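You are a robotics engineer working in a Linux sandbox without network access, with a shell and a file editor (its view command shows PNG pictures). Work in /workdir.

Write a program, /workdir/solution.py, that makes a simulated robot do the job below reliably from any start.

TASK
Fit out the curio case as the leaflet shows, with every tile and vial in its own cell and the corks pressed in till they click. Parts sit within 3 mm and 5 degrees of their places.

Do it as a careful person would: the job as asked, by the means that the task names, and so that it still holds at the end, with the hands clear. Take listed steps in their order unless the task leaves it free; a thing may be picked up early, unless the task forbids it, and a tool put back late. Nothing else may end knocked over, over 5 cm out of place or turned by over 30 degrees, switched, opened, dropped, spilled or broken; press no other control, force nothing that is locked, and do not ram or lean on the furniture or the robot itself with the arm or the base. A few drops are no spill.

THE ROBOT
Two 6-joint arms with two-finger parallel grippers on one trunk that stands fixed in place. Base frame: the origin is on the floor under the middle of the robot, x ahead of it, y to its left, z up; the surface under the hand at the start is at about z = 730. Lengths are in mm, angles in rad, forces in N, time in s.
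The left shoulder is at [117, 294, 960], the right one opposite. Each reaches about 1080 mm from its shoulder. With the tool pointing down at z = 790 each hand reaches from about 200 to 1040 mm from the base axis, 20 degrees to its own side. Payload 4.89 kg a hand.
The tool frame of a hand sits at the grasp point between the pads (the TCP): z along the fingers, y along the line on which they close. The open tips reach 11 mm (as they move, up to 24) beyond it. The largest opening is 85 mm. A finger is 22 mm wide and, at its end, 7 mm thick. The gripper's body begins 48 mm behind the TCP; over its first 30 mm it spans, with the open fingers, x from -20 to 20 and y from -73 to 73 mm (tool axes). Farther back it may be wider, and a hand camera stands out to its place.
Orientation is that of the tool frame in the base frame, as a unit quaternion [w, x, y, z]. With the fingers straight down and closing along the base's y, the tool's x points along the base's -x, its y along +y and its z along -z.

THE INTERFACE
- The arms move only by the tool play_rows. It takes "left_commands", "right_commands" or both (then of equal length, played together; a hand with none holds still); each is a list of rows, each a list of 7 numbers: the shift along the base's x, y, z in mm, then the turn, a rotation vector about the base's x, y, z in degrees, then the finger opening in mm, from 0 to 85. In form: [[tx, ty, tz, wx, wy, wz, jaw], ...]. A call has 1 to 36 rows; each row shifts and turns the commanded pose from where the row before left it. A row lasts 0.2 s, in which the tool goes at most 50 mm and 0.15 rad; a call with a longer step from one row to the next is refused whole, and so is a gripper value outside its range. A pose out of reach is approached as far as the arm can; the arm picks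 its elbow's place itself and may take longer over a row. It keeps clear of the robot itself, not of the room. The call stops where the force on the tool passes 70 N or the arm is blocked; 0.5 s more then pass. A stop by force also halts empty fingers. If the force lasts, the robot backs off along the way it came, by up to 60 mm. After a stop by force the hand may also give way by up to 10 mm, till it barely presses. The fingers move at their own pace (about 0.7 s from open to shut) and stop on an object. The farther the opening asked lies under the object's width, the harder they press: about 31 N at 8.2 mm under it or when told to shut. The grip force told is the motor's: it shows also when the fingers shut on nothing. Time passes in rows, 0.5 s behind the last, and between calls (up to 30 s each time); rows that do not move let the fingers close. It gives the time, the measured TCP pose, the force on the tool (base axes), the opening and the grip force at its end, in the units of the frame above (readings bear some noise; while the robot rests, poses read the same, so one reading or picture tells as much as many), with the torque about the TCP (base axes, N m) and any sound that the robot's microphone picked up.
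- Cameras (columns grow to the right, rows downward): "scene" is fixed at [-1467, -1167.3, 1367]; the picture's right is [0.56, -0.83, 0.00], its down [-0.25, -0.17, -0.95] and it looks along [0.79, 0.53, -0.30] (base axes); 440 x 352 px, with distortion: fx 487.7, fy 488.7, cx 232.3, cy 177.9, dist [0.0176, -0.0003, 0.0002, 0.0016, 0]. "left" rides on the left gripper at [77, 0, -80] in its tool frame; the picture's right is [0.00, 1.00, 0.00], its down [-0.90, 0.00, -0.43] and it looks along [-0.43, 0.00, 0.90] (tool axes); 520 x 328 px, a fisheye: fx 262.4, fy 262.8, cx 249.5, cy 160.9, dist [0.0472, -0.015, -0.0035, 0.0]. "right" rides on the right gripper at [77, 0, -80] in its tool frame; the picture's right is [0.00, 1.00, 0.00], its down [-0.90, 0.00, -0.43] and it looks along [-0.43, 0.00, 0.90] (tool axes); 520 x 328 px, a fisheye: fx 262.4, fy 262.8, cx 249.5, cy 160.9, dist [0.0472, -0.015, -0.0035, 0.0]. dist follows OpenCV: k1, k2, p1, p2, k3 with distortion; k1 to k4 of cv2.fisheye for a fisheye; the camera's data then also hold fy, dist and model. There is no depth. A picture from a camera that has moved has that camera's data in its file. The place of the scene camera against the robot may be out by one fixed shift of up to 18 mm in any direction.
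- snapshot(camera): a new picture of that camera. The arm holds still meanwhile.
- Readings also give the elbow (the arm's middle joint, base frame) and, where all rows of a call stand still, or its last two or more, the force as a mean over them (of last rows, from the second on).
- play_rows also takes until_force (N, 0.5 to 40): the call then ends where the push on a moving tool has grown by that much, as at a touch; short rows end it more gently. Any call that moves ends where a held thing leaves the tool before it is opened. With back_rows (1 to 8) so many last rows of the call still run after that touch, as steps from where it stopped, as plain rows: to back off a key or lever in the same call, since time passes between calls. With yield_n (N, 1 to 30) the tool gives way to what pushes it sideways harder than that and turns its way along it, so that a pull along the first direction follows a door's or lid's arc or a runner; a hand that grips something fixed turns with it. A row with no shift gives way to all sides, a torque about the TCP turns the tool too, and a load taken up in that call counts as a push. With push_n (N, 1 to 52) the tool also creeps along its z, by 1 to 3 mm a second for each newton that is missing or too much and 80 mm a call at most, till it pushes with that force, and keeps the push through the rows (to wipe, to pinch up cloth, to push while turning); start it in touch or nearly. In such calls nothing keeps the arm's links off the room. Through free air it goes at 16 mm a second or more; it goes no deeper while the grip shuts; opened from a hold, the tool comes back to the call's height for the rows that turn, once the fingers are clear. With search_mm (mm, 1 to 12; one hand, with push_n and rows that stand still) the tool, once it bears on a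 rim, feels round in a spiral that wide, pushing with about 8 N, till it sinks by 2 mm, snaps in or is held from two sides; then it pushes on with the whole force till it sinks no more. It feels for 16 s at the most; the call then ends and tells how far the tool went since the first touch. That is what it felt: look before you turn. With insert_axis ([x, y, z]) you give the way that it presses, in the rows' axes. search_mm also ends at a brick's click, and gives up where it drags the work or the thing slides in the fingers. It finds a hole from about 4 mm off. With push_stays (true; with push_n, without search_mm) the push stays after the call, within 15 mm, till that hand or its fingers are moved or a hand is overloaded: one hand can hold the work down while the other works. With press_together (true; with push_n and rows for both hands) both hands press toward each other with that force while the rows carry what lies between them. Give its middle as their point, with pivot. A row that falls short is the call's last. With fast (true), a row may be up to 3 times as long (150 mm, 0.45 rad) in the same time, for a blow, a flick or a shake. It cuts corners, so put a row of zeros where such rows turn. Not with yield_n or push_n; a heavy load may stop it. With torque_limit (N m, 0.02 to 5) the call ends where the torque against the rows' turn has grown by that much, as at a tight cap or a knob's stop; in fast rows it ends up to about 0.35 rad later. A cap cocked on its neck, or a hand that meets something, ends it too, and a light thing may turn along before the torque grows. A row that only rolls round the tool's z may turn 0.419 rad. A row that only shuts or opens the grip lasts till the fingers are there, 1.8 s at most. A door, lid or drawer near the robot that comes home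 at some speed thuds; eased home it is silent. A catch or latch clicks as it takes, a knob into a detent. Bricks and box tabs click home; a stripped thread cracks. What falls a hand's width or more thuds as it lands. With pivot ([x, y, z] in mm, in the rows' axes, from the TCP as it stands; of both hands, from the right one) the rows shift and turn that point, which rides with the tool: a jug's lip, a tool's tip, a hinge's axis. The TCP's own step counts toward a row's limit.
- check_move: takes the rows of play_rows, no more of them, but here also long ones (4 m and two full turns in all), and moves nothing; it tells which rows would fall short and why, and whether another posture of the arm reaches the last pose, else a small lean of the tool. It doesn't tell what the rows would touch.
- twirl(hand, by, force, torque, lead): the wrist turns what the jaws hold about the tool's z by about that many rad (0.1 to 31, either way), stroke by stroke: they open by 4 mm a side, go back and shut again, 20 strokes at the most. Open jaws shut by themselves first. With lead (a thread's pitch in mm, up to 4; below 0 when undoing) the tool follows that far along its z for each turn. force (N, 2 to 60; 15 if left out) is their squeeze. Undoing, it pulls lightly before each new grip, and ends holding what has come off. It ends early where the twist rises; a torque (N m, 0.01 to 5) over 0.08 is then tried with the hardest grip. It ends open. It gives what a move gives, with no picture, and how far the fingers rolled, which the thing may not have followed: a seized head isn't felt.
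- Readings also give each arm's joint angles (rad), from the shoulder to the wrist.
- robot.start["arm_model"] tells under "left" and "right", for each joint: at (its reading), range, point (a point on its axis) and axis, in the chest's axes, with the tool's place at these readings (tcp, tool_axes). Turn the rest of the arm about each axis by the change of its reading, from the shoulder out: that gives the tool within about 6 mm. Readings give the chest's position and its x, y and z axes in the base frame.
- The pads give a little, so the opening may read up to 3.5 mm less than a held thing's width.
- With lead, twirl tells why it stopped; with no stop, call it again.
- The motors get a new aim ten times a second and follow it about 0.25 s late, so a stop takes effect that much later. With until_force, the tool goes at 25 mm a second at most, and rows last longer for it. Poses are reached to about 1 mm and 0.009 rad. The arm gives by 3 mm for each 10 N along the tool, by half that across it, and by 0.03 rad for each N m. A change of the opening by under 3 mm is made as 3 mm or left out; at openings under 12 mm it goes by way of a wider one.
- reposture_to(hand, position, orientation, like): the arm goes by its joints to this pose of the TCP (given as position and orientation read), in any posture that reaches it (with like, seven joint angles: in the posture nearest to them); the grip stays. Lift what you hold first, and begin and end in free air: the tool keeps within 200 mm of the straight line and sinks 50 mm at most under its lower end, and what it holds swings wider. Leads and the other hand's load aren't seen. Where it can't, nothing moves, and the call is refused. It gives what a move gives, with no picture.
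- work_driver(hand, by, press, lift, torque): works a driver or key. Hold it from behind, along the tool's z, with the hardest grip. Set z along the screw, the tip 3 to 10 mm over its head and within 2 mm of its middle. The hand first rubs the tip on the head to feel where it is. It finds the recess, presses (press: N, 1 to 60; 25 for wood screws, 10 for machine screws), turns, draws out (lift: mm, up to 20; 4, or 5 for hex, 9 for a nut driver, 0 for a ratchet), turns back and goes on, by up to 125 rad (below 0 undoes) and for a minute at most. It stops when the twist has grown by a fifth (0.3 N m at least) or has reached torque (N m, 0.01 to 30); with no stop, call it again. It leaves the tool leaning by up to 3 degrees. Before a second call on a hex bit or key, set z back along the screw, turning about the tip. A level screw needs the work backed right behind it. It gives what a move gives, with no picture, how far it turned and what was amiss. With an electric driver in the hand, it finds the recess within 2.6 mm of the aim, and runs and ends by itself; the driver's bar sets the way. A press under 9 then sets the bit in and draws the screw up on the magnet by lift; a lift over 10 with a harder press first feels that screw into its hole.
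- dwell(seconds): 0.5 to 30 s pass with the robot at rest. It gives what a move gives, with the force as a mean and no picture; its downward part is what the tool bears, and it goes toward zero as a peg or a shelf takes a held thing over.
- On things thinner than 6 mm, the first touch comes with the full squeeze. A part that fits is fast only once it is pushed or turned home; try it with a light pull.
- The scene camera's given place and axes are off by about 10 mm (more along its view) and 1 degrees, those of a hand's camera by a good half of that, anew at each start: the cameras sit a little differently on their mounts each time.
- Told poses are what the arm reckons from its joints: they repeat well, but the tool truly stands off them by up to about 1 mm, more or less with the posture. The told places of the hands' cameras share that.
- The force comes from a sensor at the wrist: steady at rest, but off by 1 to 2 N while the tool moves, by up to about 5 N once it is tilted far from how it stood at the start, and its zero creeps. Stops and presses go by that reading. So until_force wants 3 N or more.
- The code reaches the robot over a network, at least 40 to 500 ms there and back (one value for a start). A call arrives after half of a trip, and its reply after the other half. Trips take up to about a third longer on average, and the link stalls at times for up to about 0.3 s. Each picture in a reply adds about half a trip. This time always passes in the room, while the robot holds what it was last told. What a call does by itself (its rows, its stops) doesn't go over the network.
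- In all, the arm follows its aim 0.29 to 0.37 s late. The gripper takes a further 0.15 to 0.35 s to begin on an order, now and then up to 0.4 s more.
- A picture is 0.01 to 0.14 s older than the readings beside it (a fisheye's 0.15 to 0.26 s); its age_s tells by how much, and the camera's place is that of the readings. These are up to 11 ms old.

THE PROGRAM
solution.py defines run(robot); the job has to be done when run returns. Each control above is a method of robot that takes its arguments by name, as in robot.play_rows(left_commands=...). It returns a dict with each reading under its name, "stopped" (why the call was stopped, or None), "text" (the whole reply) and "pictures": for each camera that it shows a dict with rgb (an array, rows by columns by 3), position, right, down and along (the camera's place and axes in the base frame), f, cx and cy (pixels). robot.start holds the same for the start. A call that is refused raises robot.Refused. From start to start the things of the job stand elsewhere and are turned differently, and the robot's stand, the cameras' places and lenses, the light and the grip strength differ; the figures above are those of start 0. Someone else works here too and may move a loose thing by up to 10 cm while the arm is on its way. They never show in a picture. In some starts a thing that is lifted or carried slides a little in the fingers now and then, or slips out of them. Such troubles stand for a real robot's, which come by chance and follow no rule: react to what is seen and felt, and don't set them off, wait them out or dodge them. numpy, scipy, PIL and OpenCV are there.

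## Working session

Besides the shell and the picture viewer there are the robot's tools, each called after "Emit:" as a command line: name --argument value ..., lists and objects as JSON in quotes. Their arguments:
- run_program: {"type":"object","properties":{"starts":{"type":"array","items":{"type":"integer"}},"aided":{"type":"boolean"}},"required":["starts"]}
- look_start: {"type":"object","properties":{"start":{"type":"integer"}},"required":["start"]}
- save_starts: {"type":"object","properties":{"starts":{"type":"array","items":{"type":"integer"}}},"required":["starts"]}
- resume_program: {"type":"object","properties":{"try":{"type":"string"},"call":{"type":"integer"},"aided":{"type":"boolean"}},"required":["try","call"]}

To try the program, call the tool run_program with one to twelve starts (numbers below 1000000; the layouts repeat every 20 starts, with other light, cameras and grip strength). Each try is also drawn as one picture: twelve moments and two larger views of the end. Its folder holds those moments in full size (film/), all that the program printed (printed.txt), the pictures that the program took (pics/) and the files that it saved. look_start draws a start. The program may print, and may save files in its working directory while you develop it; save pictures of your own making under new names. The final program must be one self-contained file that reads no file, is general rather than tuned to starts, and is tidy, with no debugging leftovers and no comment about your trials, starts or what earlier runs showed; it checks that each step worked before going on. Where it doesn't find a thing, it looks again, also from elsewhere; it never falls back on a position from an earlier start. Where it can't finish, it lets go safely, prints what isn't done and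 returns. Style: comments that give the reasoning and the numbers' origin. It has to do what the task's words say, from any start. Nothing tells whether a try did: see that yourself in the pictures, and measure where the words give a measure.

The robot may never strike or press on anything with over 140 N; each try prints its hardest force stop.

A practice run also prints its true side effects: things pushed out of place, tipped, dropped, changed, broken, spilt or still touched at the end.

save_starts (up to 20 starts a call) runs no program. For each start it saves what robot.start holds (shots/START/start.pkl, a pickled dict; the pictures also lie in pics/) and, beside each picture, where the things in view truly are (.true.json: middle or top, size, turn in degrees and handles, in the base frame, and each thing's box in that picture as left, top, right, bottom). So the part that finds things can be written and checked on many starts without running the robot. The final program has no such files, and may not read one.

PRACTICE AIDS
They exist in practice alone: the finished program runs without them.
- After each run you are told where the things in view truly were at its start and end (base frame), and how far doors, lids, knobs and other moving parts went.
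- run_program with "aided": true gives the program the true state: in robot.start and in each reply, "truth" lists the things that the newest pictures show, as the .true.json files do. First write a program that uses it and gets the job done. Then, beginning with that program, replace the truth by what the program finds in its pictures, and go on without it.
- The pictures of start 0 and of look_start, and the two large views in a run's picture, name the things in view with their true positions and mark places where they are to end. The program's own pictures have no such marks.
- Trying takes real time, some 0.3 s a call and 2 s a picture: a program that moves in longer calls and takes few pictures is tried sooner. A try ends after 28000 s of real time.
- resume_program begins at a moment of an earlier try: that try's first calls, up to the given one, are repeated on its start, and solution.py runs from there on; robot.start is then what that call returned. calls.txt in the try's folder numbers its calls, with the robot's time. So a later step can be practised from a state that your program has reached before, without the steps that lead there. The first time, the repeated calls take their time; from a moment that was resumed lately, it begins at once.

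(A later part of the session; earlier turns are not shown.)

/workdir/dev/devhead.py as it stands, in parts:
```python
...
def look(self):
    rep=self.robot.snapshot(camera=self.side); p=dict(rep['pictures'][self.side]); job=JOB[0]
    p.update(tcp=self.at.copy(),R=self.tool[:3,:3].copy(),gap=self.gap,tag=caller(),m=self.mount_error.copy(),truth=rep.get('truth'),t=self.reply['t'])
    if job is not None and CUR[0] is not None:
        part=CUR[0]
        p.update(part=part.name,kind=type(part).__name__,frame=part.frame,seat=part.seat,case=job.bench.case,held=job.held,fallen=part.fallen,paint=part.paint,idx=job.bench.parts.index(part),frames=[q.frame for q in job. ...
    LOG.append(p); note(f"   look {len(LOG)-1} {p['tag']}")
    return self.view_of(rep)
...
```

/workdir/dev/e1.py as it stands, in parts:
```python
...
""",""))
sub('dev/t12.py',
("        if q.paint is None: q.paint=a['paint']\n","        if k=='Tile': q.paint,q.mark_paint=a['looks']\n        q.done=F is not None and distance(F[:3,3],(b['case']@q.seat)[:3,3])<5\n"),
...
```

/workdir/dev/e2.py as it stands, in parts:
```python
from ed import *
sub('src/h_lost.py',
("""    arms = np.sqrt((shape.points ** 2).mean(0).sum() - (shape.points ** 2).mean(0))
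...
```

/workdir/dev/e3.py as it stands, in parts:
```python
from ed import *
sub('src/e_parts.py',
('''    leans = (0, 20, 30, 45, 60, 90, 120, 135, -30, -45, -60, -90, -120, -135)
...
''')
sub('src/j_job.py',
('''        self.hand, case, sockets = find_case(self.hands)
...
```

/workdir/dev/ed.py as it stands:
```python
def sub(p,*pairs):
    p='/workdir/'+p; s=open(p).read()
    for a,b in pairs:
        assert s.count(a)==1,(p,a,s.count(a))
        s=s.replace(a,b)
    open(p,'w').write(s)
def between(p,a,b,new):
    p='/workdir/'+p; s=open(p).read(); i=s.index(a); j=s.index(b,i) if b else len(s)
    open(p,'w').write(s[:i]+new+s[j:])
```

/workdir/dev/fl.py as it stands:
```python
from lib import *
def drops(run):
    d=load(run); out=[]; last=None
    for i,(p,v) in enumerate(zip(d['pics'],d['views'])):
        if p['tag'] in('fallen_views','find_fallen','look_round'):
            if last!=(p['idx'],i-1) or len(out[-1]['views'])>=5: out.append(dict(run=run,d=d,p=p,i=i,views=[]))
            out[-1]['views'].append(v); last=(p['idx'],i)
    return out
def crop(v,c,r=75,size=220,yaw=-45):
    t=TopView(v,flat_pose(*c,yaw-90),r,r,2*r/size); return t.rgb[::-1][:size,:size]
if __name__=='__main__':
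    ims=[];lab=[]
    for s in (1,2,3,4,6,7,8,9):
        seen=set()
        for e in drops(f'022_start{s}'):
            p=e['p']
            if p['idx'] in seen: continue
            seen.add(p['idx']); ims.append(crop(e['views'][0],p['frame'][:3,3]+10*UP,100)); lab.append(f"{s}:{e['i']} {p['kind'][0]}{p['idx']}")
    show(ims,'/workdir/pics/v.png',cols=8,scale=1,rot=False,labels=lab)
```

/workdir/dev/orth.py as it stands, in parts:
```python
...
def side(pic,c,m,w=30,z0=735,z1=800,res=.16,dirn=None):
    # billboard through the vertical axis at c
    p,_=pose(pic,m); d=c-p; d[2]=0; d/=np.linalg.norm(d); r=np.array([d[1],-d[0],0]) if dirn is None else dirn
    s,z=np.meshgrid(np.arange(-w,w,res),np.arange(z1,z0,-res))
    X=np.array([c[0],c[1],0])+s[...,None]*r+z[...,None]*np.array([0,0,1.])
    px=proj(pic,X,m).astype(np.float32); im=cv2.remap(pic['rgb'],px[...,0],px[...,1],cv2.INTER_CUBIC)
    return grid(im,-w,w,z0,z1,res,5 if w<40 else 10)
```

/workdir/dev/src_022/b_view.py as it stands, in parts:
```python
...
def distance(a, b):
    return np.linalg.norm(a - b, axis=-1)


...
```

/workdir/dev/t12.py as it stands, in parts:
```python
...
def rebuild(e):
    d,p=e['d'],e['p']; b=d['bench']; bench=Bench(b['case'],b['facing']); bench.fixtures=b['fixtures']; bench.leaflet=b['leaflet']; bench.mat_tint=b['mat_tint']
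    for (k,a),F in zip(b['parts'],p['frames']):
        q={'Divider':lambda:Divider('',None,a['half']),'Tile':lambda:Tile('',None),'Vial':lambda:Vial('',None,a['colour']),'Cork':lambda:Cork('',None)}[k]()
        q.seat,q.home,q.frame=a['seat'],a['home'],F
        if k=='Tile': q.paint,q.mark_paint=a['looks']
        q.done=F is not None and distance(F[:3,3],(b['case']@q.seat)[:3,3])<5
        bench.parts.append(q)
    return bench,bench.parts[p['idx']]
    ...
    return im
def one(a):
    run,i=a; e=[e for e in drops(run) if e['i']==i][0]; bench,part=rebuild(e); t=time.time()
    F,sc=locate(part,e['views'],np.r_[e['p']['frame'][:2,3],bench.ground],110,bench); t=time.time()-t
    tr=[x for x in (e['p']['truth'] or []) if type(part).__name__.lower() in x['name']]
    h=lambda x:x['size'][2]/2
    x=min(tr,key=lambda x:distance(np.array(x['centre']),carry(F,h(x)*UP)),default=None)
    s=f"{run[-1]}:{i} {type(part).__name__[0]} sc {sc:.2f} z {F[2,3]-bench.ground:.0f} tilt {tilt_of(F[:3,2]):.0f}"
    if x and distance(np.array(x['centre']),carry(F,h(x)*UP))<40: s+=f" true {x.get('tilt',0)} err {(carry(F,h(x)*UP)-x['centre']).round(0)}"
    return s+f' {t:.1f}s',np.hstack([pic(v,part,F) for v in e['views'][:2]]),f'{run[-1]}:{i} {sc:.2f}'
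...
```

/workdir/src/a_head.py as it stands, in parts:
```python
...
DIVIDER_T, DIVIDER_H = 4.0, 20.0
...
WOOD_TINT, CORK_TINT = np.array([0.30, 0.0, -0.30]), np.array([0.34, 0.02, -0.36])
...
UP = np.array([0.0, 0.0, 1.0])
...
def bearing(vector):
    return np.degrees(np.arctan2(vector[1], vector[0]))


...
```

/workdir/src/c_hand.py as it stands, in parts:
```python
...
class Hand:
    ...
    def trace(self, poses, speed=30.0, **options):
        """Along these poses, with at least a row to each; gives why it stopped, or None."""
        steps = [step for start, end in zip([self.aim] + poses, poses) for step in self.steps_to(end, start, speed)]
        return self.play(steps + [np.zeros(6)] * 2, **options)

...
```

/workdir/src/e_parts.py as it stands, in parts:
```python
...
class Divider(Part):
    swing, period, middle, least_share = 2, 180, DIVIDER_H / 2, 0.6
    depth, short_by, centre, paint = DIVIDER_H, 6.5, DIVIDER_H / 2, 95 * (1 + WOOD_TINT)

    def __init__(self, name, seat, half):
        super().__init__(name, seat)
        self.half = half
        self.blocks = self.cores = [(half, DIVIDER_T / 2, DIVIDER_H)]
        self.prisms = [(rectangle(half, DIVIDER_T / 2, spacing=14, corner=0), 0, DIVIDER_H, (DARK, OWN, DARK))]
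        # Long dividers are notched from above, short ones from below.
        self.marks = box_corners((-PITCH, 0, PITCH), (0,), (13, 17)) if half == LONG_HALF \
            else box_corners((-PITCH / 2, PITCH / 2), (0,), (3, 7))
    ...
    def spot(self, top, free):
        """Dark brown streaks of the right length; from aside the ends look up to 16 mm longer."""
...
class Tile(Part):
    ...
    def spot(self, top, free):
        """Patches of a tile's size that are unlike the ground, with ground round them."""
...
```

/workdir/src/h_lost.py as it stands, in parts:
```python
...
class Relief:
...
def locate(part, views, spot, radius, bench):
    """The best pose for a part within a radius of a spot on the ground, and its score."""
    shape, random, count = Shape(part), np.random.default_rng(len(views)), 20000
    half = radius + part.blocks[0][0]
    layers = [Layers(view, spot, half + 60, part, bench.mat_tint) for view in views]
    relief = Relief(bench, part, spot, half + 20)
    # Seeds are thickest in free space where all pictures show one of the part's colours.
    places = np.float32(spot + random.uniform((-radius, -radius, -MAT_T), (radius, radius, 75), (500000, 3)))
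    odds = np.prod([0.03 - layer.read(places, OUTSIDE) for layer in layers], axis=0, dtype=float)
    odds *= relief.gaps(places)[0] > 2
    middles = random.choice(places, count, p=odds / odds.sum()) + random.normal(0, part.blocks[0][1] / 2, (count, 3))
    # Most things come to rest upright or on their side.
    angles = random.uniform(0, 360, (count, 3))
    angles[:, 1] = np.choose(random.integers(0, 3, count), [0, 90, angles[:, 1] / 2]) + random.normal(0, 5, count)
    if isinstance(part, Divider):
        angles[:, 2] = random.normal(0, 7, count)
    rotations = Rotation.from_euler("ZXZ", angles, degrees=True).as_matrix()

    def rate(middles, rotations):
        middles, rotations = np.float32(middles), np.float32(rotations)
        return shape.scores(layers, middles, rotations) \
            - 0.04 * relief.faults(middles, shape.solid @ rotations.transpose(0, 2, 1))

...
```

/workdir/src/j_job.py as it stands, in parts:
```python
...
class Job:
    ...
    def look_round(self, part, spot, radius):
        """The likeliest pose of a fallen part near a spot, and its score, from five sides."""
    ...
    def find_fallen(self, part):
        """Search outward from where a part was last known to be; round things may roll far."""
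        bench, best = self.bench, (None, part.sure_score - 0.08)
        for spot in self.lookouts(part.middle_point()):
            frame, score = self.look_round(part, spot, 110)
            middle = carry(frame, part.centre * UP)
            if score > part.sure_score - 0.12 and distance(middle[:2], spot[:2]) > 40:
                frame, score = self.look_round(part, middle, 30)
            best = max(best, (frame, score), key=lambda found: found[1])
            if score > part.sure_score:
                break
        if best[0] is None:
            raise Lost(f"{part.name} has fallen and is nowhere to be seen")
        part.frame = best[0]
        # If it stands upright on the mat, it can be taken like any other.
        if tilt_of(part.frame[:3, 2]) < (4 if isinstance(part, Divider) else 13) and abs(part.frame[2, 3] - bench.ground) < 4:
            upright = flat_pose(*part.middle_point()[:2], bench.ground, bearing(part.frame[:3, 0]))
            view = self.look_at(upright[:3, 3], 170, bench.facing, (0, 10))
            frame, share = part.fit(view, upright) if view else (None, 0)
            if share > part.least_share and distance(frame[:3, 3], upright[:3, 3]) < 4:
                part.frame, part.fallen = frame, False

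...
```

Emit:
run_program --starts '[1,4]'

```text
start 1: the program ran to its end; ended at 889 s after 329 calls; force stops 0; side effects: none; picture: runs/023_start1/film.png
truly, at the start (base frame, mm): short divider middle [554.0, -521.0, 751.0], turned -135.0 degrees; short divider middle [580.0, -547.0, 751.0], turned -135.0 degrees; short divider middle [606.0, -573.0, 751.0], turned -135.0 degrees; long divider middle [632.0, -599.0, 751.0], turned -135.0 degrees; long divider middle [659.0, -626.0, 751.0], turned -135.0 degrees; cream reel tile middle [940.0, -56.0, 762.0], turned -128.0 degrees; red die tile middle [948.0, -290.0, 758.0], turned -133.0 degrees; black cog tile middle [884.0, -113.0, 758.0], turned -138.0 degrees; blue knob tile middle [1001.0, -116.0, 762.0], turned -130.0 degrees; yellow marble tile middle [827.0, -169.0, 762.0], turned -135.0 degrees; purple thimble tile middle [944.0, -173.0, 760.0], turned -140.0 degrees; green acorn tile middle [1061.0, -176.0, 764.0], turned -132.0 degrees; orange compass tile middle [888.0, -229.0, 757.0], turned -137.0 degrees; teal bead tile middle [1004.0, -233.0, 761.0], turned -129.0 degrees; red pigment vial middle [523.0, -452.0, 767.0], turned -135.0 degrees; blue pigment vial middle [481.0, -495.0, 767.0], turned -135.0 degrees
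truly, at the end (base frame, mm): short divider middle [807.0, -331.0, 755.0], turned 135.0 degrees; short divider middle [736.0, -402.0, 755.0], turned 135.0 degrees; short divider middle [771.0, -366.0, 755.0], turned 135.0 degrees; long divider middle [789.0, -384.0, 755.0], turned -135.0 degrees; long divider middle [753.0, -349.0, 755.0], turned -135.0 degrees; cream reel tile middle [940.0, -56.0, 762.0], turned -128.0 degrees; red die tile middle [948.0, -289.0, 758.0], turned -133.0 degrees; black cog tile middle [884.0, -113.0, 758.0], turned -138.0 degrees; blue knob tile middle [1001.0, -116.0, 762.0], turned -130.0 degrees; yellow marble tile middle [827.0, -169.0, 762.0], turned -135.0 degrees; purple thimble tile middle [944.0, -173.0, 760.0], turned -140.0 degrees; green acorn tile middle [1061.0, -176.0, 764.0], turned -132.0 degrees; orange compass tile middle [887.0, -229.0, 757.0], turned -137.0 degrees; teal bead tile middle [1004.0, -233.0, 761.0], turned -129.0 degrees; red pigment vial middle [523.0, -452.0, 767.0], turned -135.0 degrees; blue pigment vial middle [481.0, -495.0, 767.0], turned -135.0 degrees
a long divider: INJECTED
a short divider: INJECTED
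a short divider: INJECTED
Stopped: end of test. Not done: the tile for row 1, column 4, the tile for row 1, column 3, the tile for row 2, column 3, the tile for row 2, column 2, the tile for row 2, column 1, the tile for row 3, column 4, the tile for row 3, column 3, the tile for row 3, column 2, the tile for row 3, column 1, the vial for row 2, column 4, the vial for row 1, column 2, the vial for row 1, column 1, the cork for row 2, column 4, the cork for row 1, column 2, the cork for row 1, column 1.

start 4: the program ran to its end; ended at 996 s after 416 calls; force stops 0; side effects: none; picture: runs/023_start4/film.png
truly, at the start (base frame, mm): short divider middle [554.0, -521.0, 751.0], turned -135.0 degrees; short divider middle [580.0, -547.0, 751.0], turned -135.0 degrees; short divider middle [606.0, -573.0, 751.0], turned -135.0 degrees; long divider middle [632.0, -599.0, 751.0], turned -135.0 degrees; long divider middle [659.0, -626.0, 751.0], turned -135.0 degrees; cream reel tile middle [940.0, -56.0, 762.0], turned -128.0 degrees; red die tile middle [948.0, -290.0, 758.0], turned -133.0 degrees; black cog tile middle [884.0, -113.0, 758.0], turned -138.0 degrees; blue knob tile middle [1001.0, -116.0, 762.0], turned -130.0 degrees; yellow marble tile middle [827.0, -169.0, 762.0], turned -135.0 degrees; purple thimble tile middle [944.0, -173.0, 760.0], turned -140.0 degrees; green acorn tile middle [1061.0, -176.0, 764.0], turned -132.0 degrees; orange compass tile middle [888.0, -229.0, 757.0], turned -137.0 degrees; teal bead tile middle [1004.0, -233.0, 761.0], turned -129.0 degrees; red pigment vial middle [523.0, -452.0, 767.0], turned -135.0 degrees; blue pigment vial middle [481.0, -495.0, 767.0], turned -135.0 degrees
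truly, at the end (base frame, mm): short divider middle [805.0, -331.0, 755.0], turned 135.0 degrees; short divider middle [770.0, -366.0, 755.0], turned 135.0 degrees; short divider middle [736.0, -402.0, 755.0], turned 135.0 degrees; long divider middle [788.0, -384.0, 755.0], turned -135.0 degrees; long divider middle [753.0, -349.0, 755.0], turned -135.0 degrees; cream reel tile middle [941.0, -56.0, 762.0], turned -128.0 degrees; red die tile middle [947.0, -289.0, 758.0], turned -133.0 degrees; black cog tile middle [884.0, -112.0, 758.0], turned -138.0 degrees; blue knob tile middle [1001.0, -116.0, 762.0], turned -130.0 degrees; yellow marble tile middle [827.0, -169.0, 762.0], turned -135.0 degrees; purple thimble tile middle [944.0, -173.0, 760.0], turned -140.0 degrees; green acorn tile middle [1061.0, -176.0, 764.0], turned -132.0 degrees; orange compass tile middle [887.0, -229.0, 757.0], turned -137.0 degrees; teal bead tile middle [1004.0, -233.0, 761.0], turned -129.0 degrees; red pigment vial middle [523.0, -452.0, 767.0], turned -135.0 degrees; blue pigment vial middle [481.0, -494.0, 767.0], turned -135.0 degrees
a long divider: INJECTED
a long divider: INJECTED
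a short divider: INJECTED
a short divider: it slipped out of the fingers
a short divider: it was not where it had been seen
Stopped: end of test. Not done: the tile for row 1, column 4, the tile for row 1, column 3, the tile for row 2, column 3, the tile for row 2, column 2, the tile for row 2, column 1, the tile for row 3, column 4, the tile for row 3, column 3, the tile for row 3, column 2, the tile for row 3, column 1, the vial for row 2, column 4, the vial for row 1, column 2, the vial for row 1, column 1, the cork for row 2, column 4, the cork for row 1, column 2, the cork for row 1, column 1.
```

```bash
cd /workdir/dev; cat > sm.sh <<'E'
#!/bin/bash
# summary of a run's trace
sed -e 's/  */ /g' /workdir/runs/$1/trace.txt | grep -E -- "^==|^!!|^>>|located|grip cost|turn_up|set_down|press|${2:-XXXX}" | grep -v "push_n\|sound" | awk -v all="${3:-0}" '/^==/{if(bad||all)printf "%s",buf; buf=""; bad=0} {buf=buf $0 "\n"} /^!!|located|^>>/{bad=1} END{if(bad||all)printf "%s",buf}' | cut -c1-140
E
chmod +x sm.sh; ./sm.sh 023_start1; echo; ./sm.sh 023_start4
```

```text
== a long divider
 grip cost 0 w(1.5, 6.0) lean 0>0 cam 45>45 goal [285.81 779.79 750.87] yaw -135.07 tilt 0.00 0.0s
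>> injected drop [ 23.69 908.28 839. ] 0
!! a long divider: INJECTED
== a long divider
 located [ 24.23 907.83 743.79] yaw 44.86 tilt 3.16 mid [ 24.69 908.13 753.78] score 0.64
 grip cost 0 w(1.5, 6.0) lean 0>0 cam 45>45 goal [285.81 779.79 750.87] yaw 44.93 tilt 0.00 0.0s
== a short divider
 grip cost 0 w(1.5, 6.0) lean 0>0 cam 45>-45 goal [235.78 804.73 750.87] yaw 134.93 tilt 0.00 0.0s
>> injected drop [184.41 804.55 820.8 ] 0
!! a short divider: INJECTED
== a short divider
 located [183.19 804.99 764.54] yaw 135.05 tilt 2.94 mid [183.69 805.13 774.53] score 0.65
 grip cost 0 w(1.5, 6.0) lean 3>0 cam -45>-45 goal [235.78 804.73 750.87] yaw 134.93 tilt 0.00 0.0s
== a short divider
 grip cost 0 w(1.5, 6.0) lean 0>0 cam 45>-45 goal [285.78 804.79 750.87] yaw 134.93 tilt 0.00 0.0s
>> injected drop [246.57 809.71 861.7 ] 30
!! a short divider: INJECTED
== a short divider
 located [177.49 798.14 765.45] yaw -167.12 tilt 90.75 mid [172.21 806.63 765.32] score 0.67
 located [177.88 798.61 765.03] yaw -166.98 tilt 91.01 mid [172.63 807.12 764.85] score 0.76
 grip cost 50 w(16.5, 22.0) lean 17>25 cam 13>118 goal [ 27.17 791.57 914.5 ] yaw -61.54 tilt 65.00 0.4s
== a short divider
 grip cost 0 w(1.5, 6.0) lean 0>0 cam 45>-45 goal [335.78 804.85 750.87] yaw 134.93 tilt 0.00 0.0s
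!! Stopped: end of test. Not done: the tile for row 1, column 4, the tile for row 1, column 3, the tile for row 2, column 3, the tile for ro

== a long divider
 grip cost 0 w(1.5, 6.0) lean 0>0 cam 45>45 goal [285.45 830.11 750.97] yaw -135.08 tilt 0.00 0.0s
>> injected drop [285.81 882.04 818.6 ] 0
!! a long divider: INJECTED
== a long divider
 located [284.94 852.24 764.83] yaw -135.68 tilt 3.60 mid [284.95 851.61 774.81] score 0.60
 grip cost 0 w(1.5, 6.0) lean 4>0 cam 44>45 goal [285.45 830.11 750.97] yaw -135.08 tilt 0.00 0.0s
== a long divider
 grip cost 0 w(1.5, 6.0) lean 0>0 cam 45>45 goal [285.52 780.11 750.97] yaw -135.08 tilt 0.00 0.0s
>> injected drop [293.45 789.27 810.7 ] 0
!! a long divider: INJECTED
== a long divider
 located [396.92 769.23 766.14] yaw -135.48 tilt 5.67 mid [395.97 768.94 776.1 ] score 0.39
 located [394.57 767.96 783.65] yaw 44.51 tilt 174.07 mid [395.18 768.8 773.71] score 0.32
 located [298.92 769.04 779.68] yaw 46.11 tilt 144.98 mid [299.31 774.76 771.5 ] score 0.44
 located [288.87 768.65 774.25] yaw -135.47 tilt 156.46 mid [289.78 764.76 765.08] score 0.47
 located [293.44 768.71 755.39] yaw 44.67 tilt 6.18 mid [292.37 768.83 765.33] score 0.68
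 grip cost 0 w(1.5, 6.0) lean 6>0 cam 45>45 goal [285.52 780.11 750.97] yaw 44.92 tilt 0.00 0.0s
== a short divider
 grip cost 0 w(1.5, 6.0) lean 0>0 cam 45>-45 goal [235.49 805.04 750.97] yaw 134.92 tilt 0.00 0.0s
>> injected drop [226.63 811.69 807.3 ] 0
!! a short divider: INJECTED
== a short divider
 located [226.97 818.83 764.74] yaw -45.63 tilt 0.17 mid [226.97 818.86 774.74] score 0.67
 grip cost 0 w(1.5, 6.0) lean 0>0 cam -46>-45 goal [235.49 805.04 750.97] yaw -45.08 tilt 0.00 0.0s
== a short divider
 grip cost 0 w(1.5, 6.0) lean 0>0 cam 45>-45 goal [285.49 805.11 750.97] yaw 134.92 tilt 0.00 0.0s
!! a short divider: it slipped out of the fingers
== a short divider
 located [ 23.03 789.52 745.29] yaw -135.01 tilt 22.59 mid [ 23.01 793.36 754.52] score 0.62
 grip cost 0 w(1.5, 6.0) lean 23>0 cam 45>-45 goal [285.49 805.11 750.97] yaw 134.92 tilt 0.00 0.0s
== a short divider
 grip cost 0 w(1.5, 6.0) lean 0>0 cam 45>-45 goal [335.49 805.18 750.97] yaw 134.92 tilt 0.00 0.0s
!! a short divider: it was not where it had been seen
== a short divider
 grip cost 0 w(1.5, 6.0) lean 0>0 cam 44>-45 goal [335.49 805.18 750.97] yaw 134.92 tilt 0.00 0.0s
!! Stopped: end of test. Not done: the tile for row 1, column 4, the tile for row 1, column 3, the tile for row 2, column 3, the tile for ro
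```

```bash
cd /workdir/dev; cat > e4.py <<'E'
from ed import *
between('src/h_lost.py','    middles = random.choice(places, count','    def rate(','''    middles, others = random.choice(places, (2, count), p=odds / odds.sum())
    # Most things come to rest upright or on their side.
    yaws, spins, tilts = random.uniform(0, 360, (3, count))
    tilts = np.choose(random.integers(0, 3, count), [0, 90, tilts / 2]) + random.normal(0, 5, count)
    if isinstance(part, Divider):
        # So long a thing must be lined up to a degree or two: it is laid through two seeds.
        along = others - middles
        yaws, spins = bearing(along.T), -np.degrees(np.arctan2(along[:, 2], np.hypot(*along.T[:2]) + 30))
        middles = middles + along * random.uniform(0.2, 0.8, (count, 1))
        rotations = Rotation.from_euler("ZYX", np.c_[yaws, spins, tilts], degrees=True).as_matrix()
    else:
        middles = middles + random.normal(0, part.blocks[0][1] / 2, (count, 3))
        rotations = Rotation.from_euler("ZXZ", np.c_[yaws, tilts, spins], degrees=True).as_matrix()

''')
sub('dev/t12.py',("        q.done=F is not None and distance(F[:3,3],(b['case']@q.seat)[:3,3])<5\n","        q.done=F is not None and distance(F[:3,3],(b['case']@q.seat)[:3,3])<5\n"),
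("F,sc=locate(part,e['views'],np.r_[e['p']['frame'][:2,3],bench.ground],110,bench)","F,sc=locate(part,e['views'],spot_of(e,bench),110,bench)"),
("def one(a):","""def spot_of(e,bench):
    if e['p']['tag']!='look_round': return np.r_[e['p']['frame'][:2,3],bench.ground]
    v=e['views'][0]; a=v.told[:3,2]; h=-v.tool[:3,0]*(1,1,0)
    return v.told[:3,3]+210*a-10*UP-15*h/np.linalg.norm(h)
def one(a):"""))
E
python3 e4.py; grep -n "look_round\|located" ../runs/023_start4/trace.txt | awk '/located/{print first, $0; first=""} !/located/{if(first=="")first=$3}' | cut -c1-100;  grep -n "look_round\|located" ../runs/023_start1/trace.txt | awk '/located/{print first, $0; first=""} !/located/{if(first=="")first=$3}' | cut -c1-100
```

```text
17 36:   located [284.94 852.24 764.83] yaw -135.68 tilt 3.60 mid [284.95 851.61 774.81] score 0.60
26 71:   located [396.92 769.23 766.14] yaw -135.48 tilt 5.67 mid [395.97 768.94 776.1 ] score 0.39
31 77:   located [394.57 767.96 783.65] yaw 44.51 tilt 174.07 mid [395.18 768.8  773.71] score 0.32
36 83:   located [298.92 769.04 779.68] yaw 46.11 tilt 144.98 mid [299.31 774.76 771.5 ] score 0.44
41 89:   located [288.87 768.65 774.25] yaw -135.47 tilt 156.46 mid [289.78 764.76 765.08] score 0.4
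46 95:   located [293.44 768.71 755.39] yaw 44.67 tilt 6.18 mid [292.37 768.83 765.33] score 0.68
55 130:   located [226.97 818.83 764.74] yaw -45.63 tilt 0.17 mid [226.97 818.86 774.74] score 0.67
63 161:   located [ 23.03 789.52 745.29] yaw -135.01 tilt 22.59 mid [ 23.01 793.36 754.52] score 0.6
19 53:   located [ 24.23 907.83 743.79] yaw 44.86 tilt 3.16 mid [ 24.69 908.13 753.78] score 0.64
31 93:   located [183.19 804.99 764.54] yaw 135.05 tilt 2.94 mid [183.69 805.13 774.53] score 0.65
39 126:   located [177.49 798.14 765.45] yaw -167.12 tilt 90.75 mid [172.21 806.63 765.32] score 0.6
44 132:   located [177.88 798.61 765.03] yaw -166.98 tilt 91.01 mid [172.63 807.12 764.85] score 0.7
```

```bash
cd /workdir/dev; OMP_NUM_THREADS=1 python3 t12.py D 023_start4:17 023_start4:26 023_start4:36 023_start4:41 023_start4:46 023_start4:55 023_start4:63 023_start1:19 023_start1:31 023_start1:39 023_start1:44
```

```text
1:24 D sc 0.74 z -1 tilt 2 true 0 err [-1.  0. -1.] 6.2s
1:31 D sc 0.73 z 16 tilt 74 true 79 err [-1.  2.  1.] 6.0s
1:38 D sc 0.53 z 16 tilt 72 true 80 err [-2.  1.  0.] 6.2s
6:20 D sc 0.72 z 16 tilt 10 true 9 err [-0.  0. -2.] 7.8s
7:21 D sc 0.62 z 17 tilt 86 7.7s
4:17 D sc 0.61 z 25 tilt 2 7.6s
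4:26 D sc 0.59 z 15 tilt 6 7.7s
4:36 D sc 0.56 z 15 tilt 7 7.6s
4:41 D sc 0.54 z 16 tilt 16 8.0s
4:46 D sc 0.68 z 15 tilt 6 7.7s
4:55 D sc 0.67 z 24 tilt 1 5.8s
4:63 D sc 0.62 z 5 tilt 24 5.8s
1:19 D sc 0.66 z 3 tilt 3 7.5s
1:31 D sc 0.65 z 24 tilt 2 5.5s
1:39 D sc 0.69 z 25 tilt 90 5.9s
1:44 D sc 0.75 z 25 tilt 91 5.9s
```

View /workdir/pics/v.png

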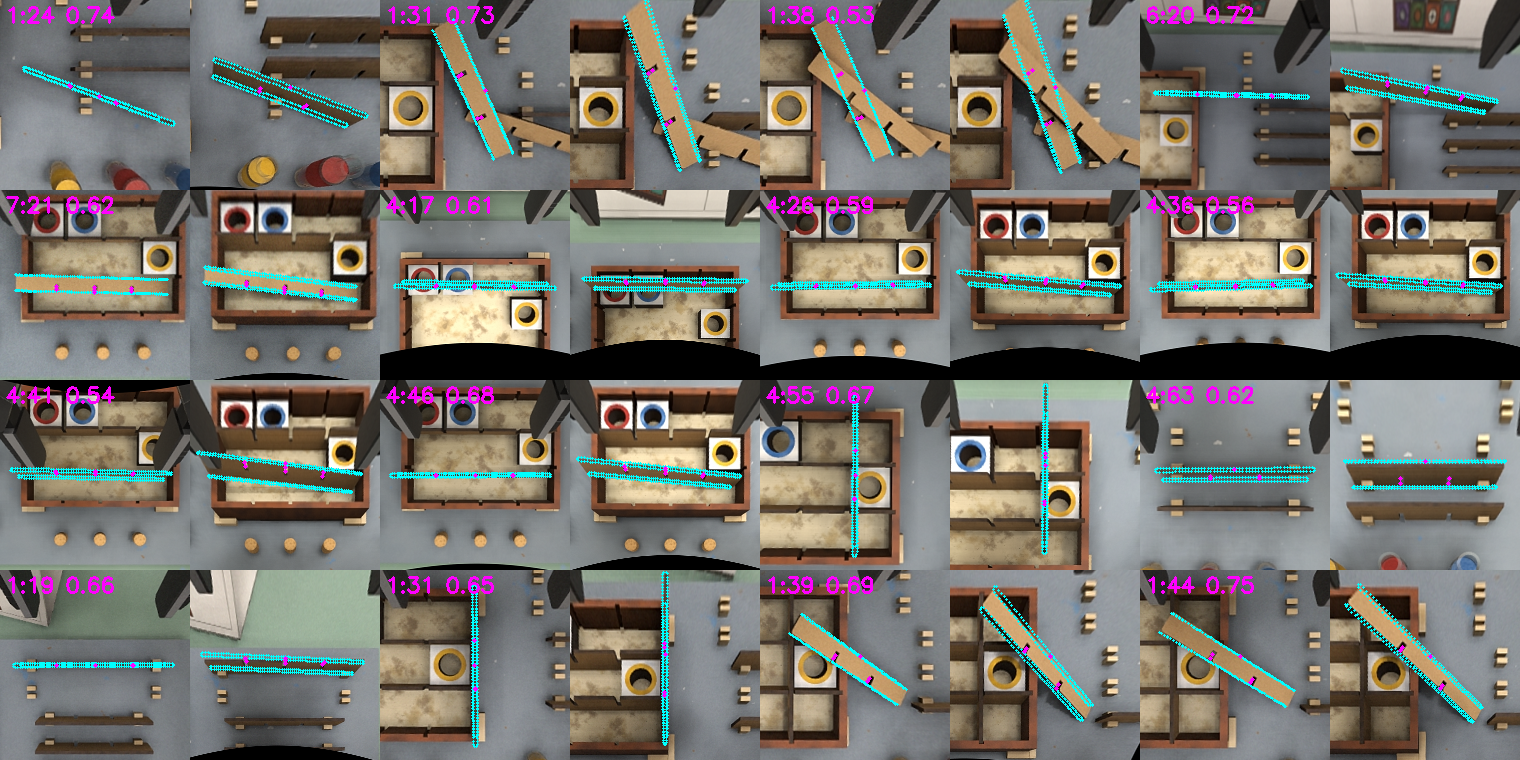

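```bash
cd /workdir/dev; cat > e5.py <<'E'
from ed import *
sub('src/j_job.py',("""            if score > part.sure_score - 0.12 and distance(middle[:2], spot[:2]) > 40:
                frame, score = self.look_round(part, middle, 30)
            best = max(best, (frame, score), key=lambda found: found[1])
            if score > part.sure_score:
                break
""","""            best = max(best, (frame, score), key=lambda found: found[1])
            # What is doubtful, or lies off the pictures' middle, gets a closer look.
            doubt = score - part.sure_score
            if doubt > -0.1 and (doubt < 0.1 or distance(middle[:2], spot[:2]) > 40):
                best = max(best, self.look_round(part, middle, max(30, part.blocks[0][0])), key=lambda found: found[1])
            if best[1] > part.sure_score:
                break
"""))
sub('src/e_parts.py',("    depth, short_by, centre, paint = DIVIDER_H, 6.5, DIVIDER_H / 2, 95 * (1 + WOOD_TINT)\n","    depth, short_by, centre = DIVIDER_H, 6.5, DIVIDER_H / 2\n    paint, sure_score = 95 * (1 + WOOD_TINT), 0.5\n"))
E
python3 e5.py; cat > p1.py <<'E'
P.update(Divider=0,Tile=.4,Vial=.7,Cork=.7)
E
./mk.sh x6.py p1.py
```

```text
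(no output)
```

Emit:
run_program --starts '[1,3,9]'

```text
start 1: the program ran to its end; ended at 566 s after 214 calls; force stops 0; side effects: none; picture: runs/024_start1/film.png
truly, at the start (base frame, mm): short divider middle [554.0, -521.0, 751.0], turned -135.0 degrees; short divider middle [580.0, -547.0, 751.0], turned -135.0 degrees; short divider middle [606.0, -573.0, 751.0], turned -135.0 degrees; long divider middle [632.0, -599.0, 751.0], turned -135.0 degrees; long divider middle [659.0, -626.0, 751.0], turned -135.0 degrees; cream reel tile middle [940.0, -56.0, 762.0], turned -128.0 degrees; red die tile middle [948.0, -290.0, 758.0], turned -133.0 degrees; black cog tile middle [884.0, -113.0, 758.0], turned -138.0 degrees; blue knob tile middle [1001.0, -116.0, 762.0], turned -130.0 degrees; yellow marble tile middle [827.0, -169.0, 762.0], turned -135.0 degrees; purple thimble tile middle [944.0, -173.0, 760.0], turned -140.0 degrees; green acorn tile middle [1061.0, -176.0, 764.0], turned -132.0 degrees; orange compass tile middle [888.0, -229.0, 757.0], turned -137.0 degrees; teal bead tile middle [1004.0, -233.0, 761.0], turned -129.0 degrees; red pigment vial middle [523.0, -452.0, 767.0], turned -135.0 degrees; blue pigment vial middle [481.0, -495.0, 767.0], turned -135.0 degrees
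truly, at the end (base frame, mm): short divider middle [735.0, -402.0, 755.0], turned 135.0 degrees; short divider middle [806.0, -332.0, 755.0], turned 135.0 degrees; short divider middle [770.0, -367.0, 755.0], turned 135.0 degrees; long divider middle [788.0, -384.0, 755.0], turned -135.0 degrees; long divider middle [753.0, -349.0, 755.0], turned -135.0 degrees; cream reel tile middle [899.0, -151.0, 768.0], turned -139.0 degrees; red die tile middle [754.0, -455.0, 762.0], turned -135.0 degrees; black cog tile middle [883.0, -111.0, 758.0], turned -137.0 degrees; blue knob tile middle [1001.0, -116.0, 762.0], turned -130.0 degrees; yellow marble tile middle [827.0, -169.0, 762.0], turned -135.0 degrees; purple thimble tile middle [944.0, -173.0, 760.0], turned -140.0 degrees; green acorn tile middle [1061.0, -176.0, 764.0], turned -132.0 degrees; orange compass tile middle [887.0, -229.0, 757.0], turned -137.0 degrees; teal bead tile middle [1004.0, -233.0, 761.0], turned -129.0 degrees; red pigment vial middle [523.0, -452.0, 767.0], turned -135.0 degrees; blue pigment vial middle [481.0, -495.0, 767.0], turned -135.0 degrees
the tile for row 1, column 3: INJECTED
Stopped: the arm fell short of its goal. Not done: the tile for row 1, column 3, the tile for row 2, column 3, the tile for row 2, column 2, the tile for row 2, column 1, the tile for row 3, column 4, the tile for row 3, column 3, the tile for row 3, column 2, the tile for row 3, column 1, the vial for row 2, column 4, the vial for row 1, column 2, the vial for row 1, column 1, the cork for row 2, column 4, the cork for row 1, column 2, the cork for row 1, column 1.

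start 3: the program ran to its end; ended at 1166 s after 520 calls; force stops 0; side effects: none; picture: runs/024_start3/film.png
truly, at the start (base frame, mm): short divider middle [554.0, -521.0, 751.0], turned -135.0 degrees; short divider middle [580.0, -547.0, 751.0], turned -135.0 degrees; short divider middle [606.0, -573.0, 751.0], turned -135.0 degrees; long divider middle [632.0, -599.0, 751.0], turned -135.0 degrees; long divider middle [659.0, -626.0, 751.0], turned -135.0 degrees; cream reel tile middle [940.0, -56.0, 762.0], turned -128.0 degrees; red die tile middle [948.0, -290.0, 758.0], turned -133.0 degrees; black cog tile middle [884.0, -113.0, 758.0], turned -138.0 degrees; blue knob tile middle [1001.0, -116.0, 762.0], turned -130.0 degrees; yellow marble tile middle [827.0, -169.0, 762.0], turned -135.0 degrees; purple thimble tile middle [944.0, -173.0, 760.0], turned -140.0 degrees; green acorn tile middle [1061.0, -176.0, 764.0], turned -132.0 degrees; orange compass tile middle [888.0, -229.0, 757.0], turned -137.0 degrees; teal bead tile middle [1004.0, -233.0, 761.0], turned -129.0 degrees; red pigment vial middle [523.0, -452.0, 767.0], turned -135.0 degrees; blue pigment vial middle [481.0, -495.0, 767.0], turned -135.0 degrees
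truly, at the end (base frame, mm): short divider middle [771.0, -367.0, 755.0], turned 135.0 degrees; short divider middle [806.0, -331.0, 755.0], turned 135.0 degrees; short divider middle [736.0, -403.0, 755.0], turned 135.0 degrees; long divider middle [753.0, -349.0, 755.0], turned -135.0 degrees; long divider middle [789.0, -384.0, 755.0], turned -135.0 degrees; cream reel tile middle [790.0, -420.0, 766.0], turned -135.0 degrees; red die tile middle [754.0, -456.0, 762.0], turned -135.0 degrees; black cog tile middle [824.0, -314.0, 762.0], turned -135.0 degrees; blue knob tile middle [789.0, -350.0, 766.0], turned -135.0 degrees; yellow marble tile middle [754.0, -385.0, 766.0], turned -134.0 degrees; purple thimble tile middle [944.0, -173.0, 760.0], turned -140.0 degrees; green acorn tile middle [1061.0, -176.0, 764.0], turned -132.0 degrees; orange compass tile middle [887.0, -229.0, 757.0], turned -137.0 degrees; teal bead tile middle [994.0, -243.0, 761.0], turned -133.0 degrees; red pigment vial middle [523.0, -452.0, 767.0], turned -135.0 degrees; blue pigment vial middle [481.0, -495.0, 767.0], turned -135.0 degrees
the tile for row 1, column 4: it slipped out of the fingers
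the tile for row 3, column 4: INJECTED
the tile for row 3, column 4: a pose is out of reach
the tile for row 3, column 4: a pose is out of reach
the tile for row 3, column 4: a pose is out of reach
the tile for row 3, column 4: a pose is out of reach
the tile for row 3, column 4: a pose is out of reach
the tile for row 3, column 4: a pose is out of reach
the tile for row 3, column 4: a pose is out of reach
the tile for row 3, column 4: a pose is out of reach
the tile for row 3, column 4: a pose is out of reach
the tile for row 3, column 4: a pose is out of reach
Stopped: the tile for row 3, column 4 could not be put in. Not done: the tile for row 3, column 4, the tile for row 3, column 3, the tile for row 3, column 2, the tile for row 3, column 1, the vial for row 2, column 4, the vial for row 1, column 2, the vial for row 1, column 1, the cork for row 2, column 4, the cork for row 1, column 2, the cork for row 1, column 1.

start 9: the program ran to its end; ended at 917 s after 375 calls; force stops 0; side effects: none; picture: runs/024_start9/film.png
truly, at the start (base frame, mm): short divider middle [554.0, -521.0, 751.0], turned -135.0 degrees; short divider middle [580.0, -547.0, 751.0], turned -135.0 degrees; short divider middle [606.0, -573.0, 751.0], turned -135.0 degrees; long divider middle [632.0, -599.0, 751.0], turned -135.0 degrees; long divider middle [659.0, -626.0, 751.0], turned -135.0 degrees; cream reel tile middle [940.0, -56.0, 762.0], turned -128.0 degrees; red die tile middle [948.0, -290.0, 758.0], turned -133.0 degrees; black cog tile middle [884.0, -113.0, 758.0], turned -138.0 degrees; blue knob tile middle [1001.0, -116.0, 762.0], turned -130.0 degrees; yellow marble tile middle [827.0, -169.0, 762.0], turned -135.0 degrees;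 purple thimble tile middle [944.0, -173.0, 760.0], turned -140.0 degrees; green acorn tile middle [1061.0, -176.0, 764.0], turned -132.0 degrees; orange compass tile middle [888.0, -229.0, 757.0], turned -137.0 degrees; teal bead tile middle [1004.0, -233.0, 761.0], turned -129.0 degrees; red pigment vial middle [523.0, -452.0, 767.0], turned -135.0 degrees; blue pigment vial middle [481.0, -495.0, 767.0], turned -135.0 degrees
truly, at the end (base frame, mm): short divider middle [735.0, -403.0, 755.0], turned 135.0 degrees; short divider middle [806.0, -331.0, 755.0], turned 135.0 degrees; short divider middle [771.0, -367.0, 755.0], turned 135.0 degrees; long divider middle [789.0, -384.0, 755.0], turned -135.0 degrees; long divider middle [753.0, -349.0, 755.0], turned -135.0 degrees; cream reel tile middle [943.0, -53.0, 762.0], turned -44.0 degrees; black cog tile middle [883.0, -112.0, 758.0], turned -138.0 degrees; blue knob tile middle [1001.0, -116.0, 762.0], turned -130.0 degrees; yellow marble tile middle [827.0, -169.0, 762.0], turned -135.0 degrees; purple thimble tile middle [945.0, -174.0, 760.0], turned -141.0 degrees; green acorn tile middle [1061.0, -176.0, 764.0], turned -132.0 degrees; orange compass tile middle [888.0, -229.0, 757.0], turned -137.0 degrees; teal bead tile middle [1004.0, -233.0, 761.0], turned -129.0 degrees; red pigment vial middle [523.0, -452.0, 767.0], turned -135.0 degrees; blue pigment vial middle [481.0, -495.0, 767.0], turned -135.0 degrees; yellow pigment vial middle [566.0, -410.0, 767.0], turned -135.0 degrees
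the tile for row 1, column 4: INJECTED
the tile for row 1, column 3: INJECTED
the tile for row 1, column 3: a pose is out of reach
the tile for row 1, column 3: a pose is out of reach
the tile for row 1, column 3: a pose is out of reach
the tile for row 1, column 3: a pose is out of reach
the tile for row 1, column 3: a pose is out of reach
the tile for row 1, column 3: a pose is out of reach
the tile for row 1, column 3: a pose is out of reach
the tile for row 1, column 3: a pose is out of reach
the tile for row 1, column 3: a pose is out of reach
the tile for row 1, column 3: a pose is out of reach
Stopped: the tile for row 1, column 3 could not be put in. Not done: the tile for row 1, column 3, the tile for row 2, column 3, the tile for row 2, column 2, the tile for row 2, column 1, the tile for row 3, column 4, the tile for row 3, column 3, the tile for row 3, column 2, the tile for row 3, column 1, the vial for row 2, column 4, the vial for row 1, column 2, the vial for row 1, column 1, the cork for row 2, column 4, the cork for row 1, column 2, the cork for row 1, column 1.
```

```bash
cd /workdir/dev; ./sm.sh 024_start1 | head -12; tail -12 ../runs/024_start1/trace.txt | cut -c1-200; tail -6 ../runs/024_start1/calls.txt | cut -c1-400; echo; ./sm.sh 024_start3 | head -30; echo; ./sm.sh 024_start9 | head -30
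```

```text
== the tile for row 1, column 3
 grip cost 0 w(12.0, 33.0) lean 20>20 cam -128>-135 goal [260.61 854.73 744.37] yaw -45.16 tilt 0.00 0.1s
>> injected drop [501.48 808.22 867.1 ] -35
!! the tile for row 1, column 3: INJECTED
!! Stopped: the arm fell short of its goal. Not done: the tile for row 1, column 3, the tile for row 2, column 3, the tile for row 2, column
   look 33 sight
   fit [625.92 704.43 740.37] yaw -37.27 tilt 0.00 share 0.69
   look 34 sight
   fit [625.85 704.27 740.37] yaw -38.41 tilt 0.00 share 0.89
    539.6 r play2        uvz[621.12 705.55 785.4 ] gap 44.7 F[-0.6  0.5 -0.4] until=5  
    542.7 r play2        uvz[621.26 705.41 785.7 ] gap 23.7 F[-0.7  0.7 -0.2]   
>> injected drop [501.48 808.22 867.1 ] -35
    556.2 r play2        uvz[499.71 807.3  891.  ] gap 0.0 F[-0.8 -0.2 -1. ]   
!! the tile for row 1, column 3: INJECTED
    557.7 r play2        uvz[499.71 807.3  891.  ] gap 0.0 F[-0.9 -0.2 -1. ]   
    560.5 r play2        uvz[499.71 807.3  891.  ] gap 8.1 F[-0.9 -0.2 -1. ]   
!! Stopped: the arm fell short of its goal. Not done: the tile for row 1, column 3, the tile for row 2, column 3, the tile for row 2, column 2, the tile for row 2, column 1, the tile for row 3, column
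209 557.7 s play_rows
210 560.5 s play_rows
211 561.7 s play_rows
212 562.9 s play_rows
213 564.1 s play_rows
214 565.4 s play_rows

== the tile for row 1, column 4
 grip cost 0 w(12.0, 33.0) lean 0>0 cam 47>45 goal [210.63 855.13 744.27] yaw 45.09 tilt 0.00 0.1s
!! the tile for row 1, column 4: it slipped out of the fingers
== the tile for row 1, column 4
 located [465.85 872.51 741.49] yaw 136.98 tilt 5.06 mid [465.28 871.83 751.45] score 0.64
 grip cost 0 w(12.0, 33.0) lean 5>0 cam 47>15 goal [459.99 874.57 740.27] yaw 105.09 tilt 0.00 0.6s
== the tile for row 1, column 4
 located [461.41 874.92 741.46] yaw -164.81 tilt 5.34 mid [460.52 874.66 751.41] score 0.63
 grip cost 0 w(12.0, 33.0) lean 5>0 cam 15>15 goal [459.99 874.57 740.27] yaw -164.91 tilt 0.00 0.6s
== the tile for row 1, column 4
 located [460.74 875.33 741.51] yaw -165.45 tilt 6.58 mid [459.77 874.72 751.45] score 0.64
 grip cost 0 w(12.0, 33.0) lean 7>0 cam -165>15 goal [459.99 874.57 740.27] yaw 15.09 tilt 0.00 0.7s
== the tile for row 1, column 4
 located [460.4 875.61 742.07] yaw 14.51 tilt 7.60 mid [459.26 874.94 751.99] score 0.64
 grip cost 0 w(12.0, 33.0) lean 8>0 cam -165>15 goal [459.99 874.57 740.27] yaw -164.91 tilt 0.00 0.6s
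== the tile for row 1, column 4
 located [461.24 872.89 742.42] yaw -74.04 tilt 7.14 mid [460. 873.03 752.35] score 0.63
 grip cost 0 w(12.0, 33.0) lean 0>0 cam 15>45 goal [210.63 855.13 744.27] yaw -44.91 tilt 0.00 0.1s
== the tile for row 3, column 4
 grip cost 0 w(12.0, 33.0) lean 20>20 cam -127>-135 goal [210.49 755.13 744.27] yaw -44.91 tilt 0.00 0.1s
>> injected drop [446.04 841.6 872.8 ] 28
!! the tile for row 3, column 4: INJECTED
== the tile for row 3, column 4
 located [533.72 866.43 740.48] yaw 141.27 tilt 1.80 mid [533.41 866.45 750.48] score 0.76
 located [532.44 866.17 741.13] yaw 49.19 tilt 3.35 mid [533. 866. 751.11] score 0.84
 grip cost 0 w(12.0, 33.0) lean 17>20 cam -131>-135 goal [531.99 874.47 740.27] yaw 45.09 tilt 0.00 0.7s
== the tile for row 3, column 4
!! the tile for row 3, column 4: a pose is out of reach
== the tile for row 3, column 4
!! the tile for row 3, column 4: a pose is out of reach

== the tile for row 1, column 4
 grip cost 0 w(12.0, 33.0) lean 0>0 cam 48>45 goal [210.94 855.19 744.07] yaw 45.42 tilt 0.00 0.1s
>> injected drop [210.22 855.81 875.1 ] 28
!! the tile for row 1, column 4: INJECTED
== the tile for row 1, column 4
 located [246.86 846.31 766.16] yaw 29.34 tilt 39.61 mid [252.12 849.91 773.87] score 0.55
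 located [246.9 848.62 766.5 ] yaw -66.14 tilt 37.55 mid [251.92 852.08 774.43] score 0.58
 grip cost 0 w(12.0, 33.0) lean 19>20 cam -153>-135 goal [454.85 878.26 740.07] yaw -44.58 tilt 0.00 0.5s
== the tile for row 1, column 4
 located [455.64 879.54 741.5 ] yaw -43.36 tilt 4.72 mid [455.94 878.78 751.46] score 0.78
 grip cost 0 w(12.0, 33.0) lean 0>0 cam 47>45 goal [210.94 855.19 744.07] yaw -44.58 tilt 0.00 0.1s
== the tile for row 1, column 3
 grip cost 0 w(12.0, 33.0) lean 20>20 cam -126>-135 goal [260.94 854.82 744.07] yaw -44.58 tilt 0.00 0.1s
>> injected drop [495.54 774.85 864.1 ] -35
!! the tile for row 1, column 3: INJECTED
== the tile for row 1, column 3
 located [560.51 745.08 750.67] yaw 133.75 tilt 17.45 mid [561.27 747.99 760.2 ] score 0.45
 located [565.05 743.5 747.94] yaw 41.81 tilt 20.72 mid [564.31 746.96 757.29] score 0.48
 grip cost 0 w(12.0, 33.0) lean 10>20 cam 131>-135 goal [625.84 703.01 743.89] yaw 135.42 tilt 10.00 0.6s
== the tile for row 1, column 3
!! the tile for row 1, column 3: a pose is out of reach
== the tile for row 1, column 3
!! the tile for row 1, column 3: a pose is out of reach
== the tile for row 1, column 3
!! the tile for row 1, column 3: a pose is out of reach
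== the tile for row 1, column 3
!! the tile for row 1, column 3: a pose is out of reach
== the tile for row 1, column 3
!! the tile for row 1, column 3: a pose is out of reach
== the tile for row 1, column 3
```

```bash
cd /workdir/dev; grep -A2 "located" ../runs/024_start3/trace.txt | grep -v "^--" | head -24 | cut -c1-120;  grep -A2 "located" ../runs/024_start9/trace.txt | grep -v "^--" | head -24 | cut -c1-120
```

```text
   located [465.85 872.51 741.49] yaw 136.98 tilt 5.06 mid [465.28 871.83 751.45] score 0.64
   grip cost 0 w(12.0, 33.0) lean 5>0 cam 47>15 goal [459.99 874.57 740.27] yaw 105.09 tilt 0.00 0.6s
    505.0 r play2        uvz[462.94 868.96 788.2 ] gap 45.1 F[-0.2  0.2 -0.2] until=5  
   located [461.41 874.92 741.46] yaw -164.81 tilt 5.34 mid [460.52 874.66 751.41] score 0.63
   grip cost 0 w(12.0, 33.0) lean 5>0 cam 15>15 goal [459.99 874.57 740.27] yaw -164.91 tilt 0.00 0.6s
    583.1 r play2        uvz[457.43 874.76 788.3 ] gap 45.1 F[0.2 0.4 0.2] until=5  
   located [460.74 875.33 741.51] yaw -165.45 tilt 6.58 mid [459.77 874.72 751.45] score 0.64
   grip cost 0 w(12.0, 33.0) lean 7>0 cam -165>15 goal [459.99 874.57 740.27] yaw 15.09 tilt 0.00 0.7s
    655.5 r play2        uvz[455.94 872.15 787.4 ] gap 45.1 F[0.5 0.8 0.7] until=5  
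   located [460.4  875.61 742.07] yaw 14.51 tilt 7.60 mid [459.26 874.94 751.99] score 0.64
   grip cost 0 w(12.0, 33.0) lean 8>0 cam -165>15 goal [459.99 874.57 740.27] yaw -164.91 tilt 0.00 0.6s
    736.0 r play2        uvz[454.95 872.   788.  ] gap 45.1 F[0.1 0.6 0. ] until=5  
   located [461.24 872.89 742.42] yaw -74.04 tilt 7.14 mid [460.   873.03 752.35] score 0.63
   look 56 find_fallen
   fit [460.31 873.01 740.27] yaw -74.67 tilt 0.00 share 0.94
   located [533.72 866.43 740.48] yaw 141.27 tilt 1.80 mid [533.41 866.45 750.48] score 0.76
   look 84 look_round
   look 85 look_round
   located [532.44 866.17 741.13] yaw 49.19 tilt 3.35 mid [533.   866.   751.11] score 0.84
   grip cost 0 w(12.0, 33.0) lean 17>20 cam -131>-135 goal [531.99 874.47 740.27] yaw 45.09 tilt 0.00 0.7s
   1136.2 r play2        uvz[530.83 865.57 786.7 ] gap 45.1 F[-0.6  0.8  0.1] until=5  
   located [246.86 846.31 766.16] yaw 29.34 tilt 39.61 mid [252.12 849.91 773.87] score 0.55
   look 36 look_round
   look 37 look_round
   located [246.9  848.62 766.5 ] yaw -66.14 tilt 37.55 mid [251.92 852.08 774.43] score 0.58
   grip cost 0 w(12.0, 33.0) lean 19>20 cam -153>-135 goal [454.85 878.26 740.07] yaw -44.58 tilt 0.00 0.5s
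    593.8 r play2        uvz[266.08 863.17 805.3 ] gap 44.8 F[-1.1 -0.6 -0.9] until=5  
   located [455.64 879.54 741.5 ] yaw -43.36 tilt 4.72 mid [455.94 878.78 751.46] score 0.78
   look 46 find_fallen
   fit [456.22 878.63 740.07] yaw -43.43 tilt 0.00 share 0.81
   located [560.51 745.08 750.67] yaw 133.75 tilt 17.45 mid [561.27 747.99 760.2 ] score 0.45
   look 58 look_round
   look 59 look_round
   located [565.05 743.5  747.94] yaw 41.81 tilt 20.72 mid [564.31 746.96 757.29] score 0.48
   grip cost 0 w(12.0, 33.0) lean 10>20 cam 131>-135 goal [625.84 703.01 743.89] yaw 135.42 tilt 10.00 0.6s
    873.3 r play2        uvz[561.44 751.23 791.6 ] gap 44.8 F[-0.6 -0.   0.3] until=5  
```

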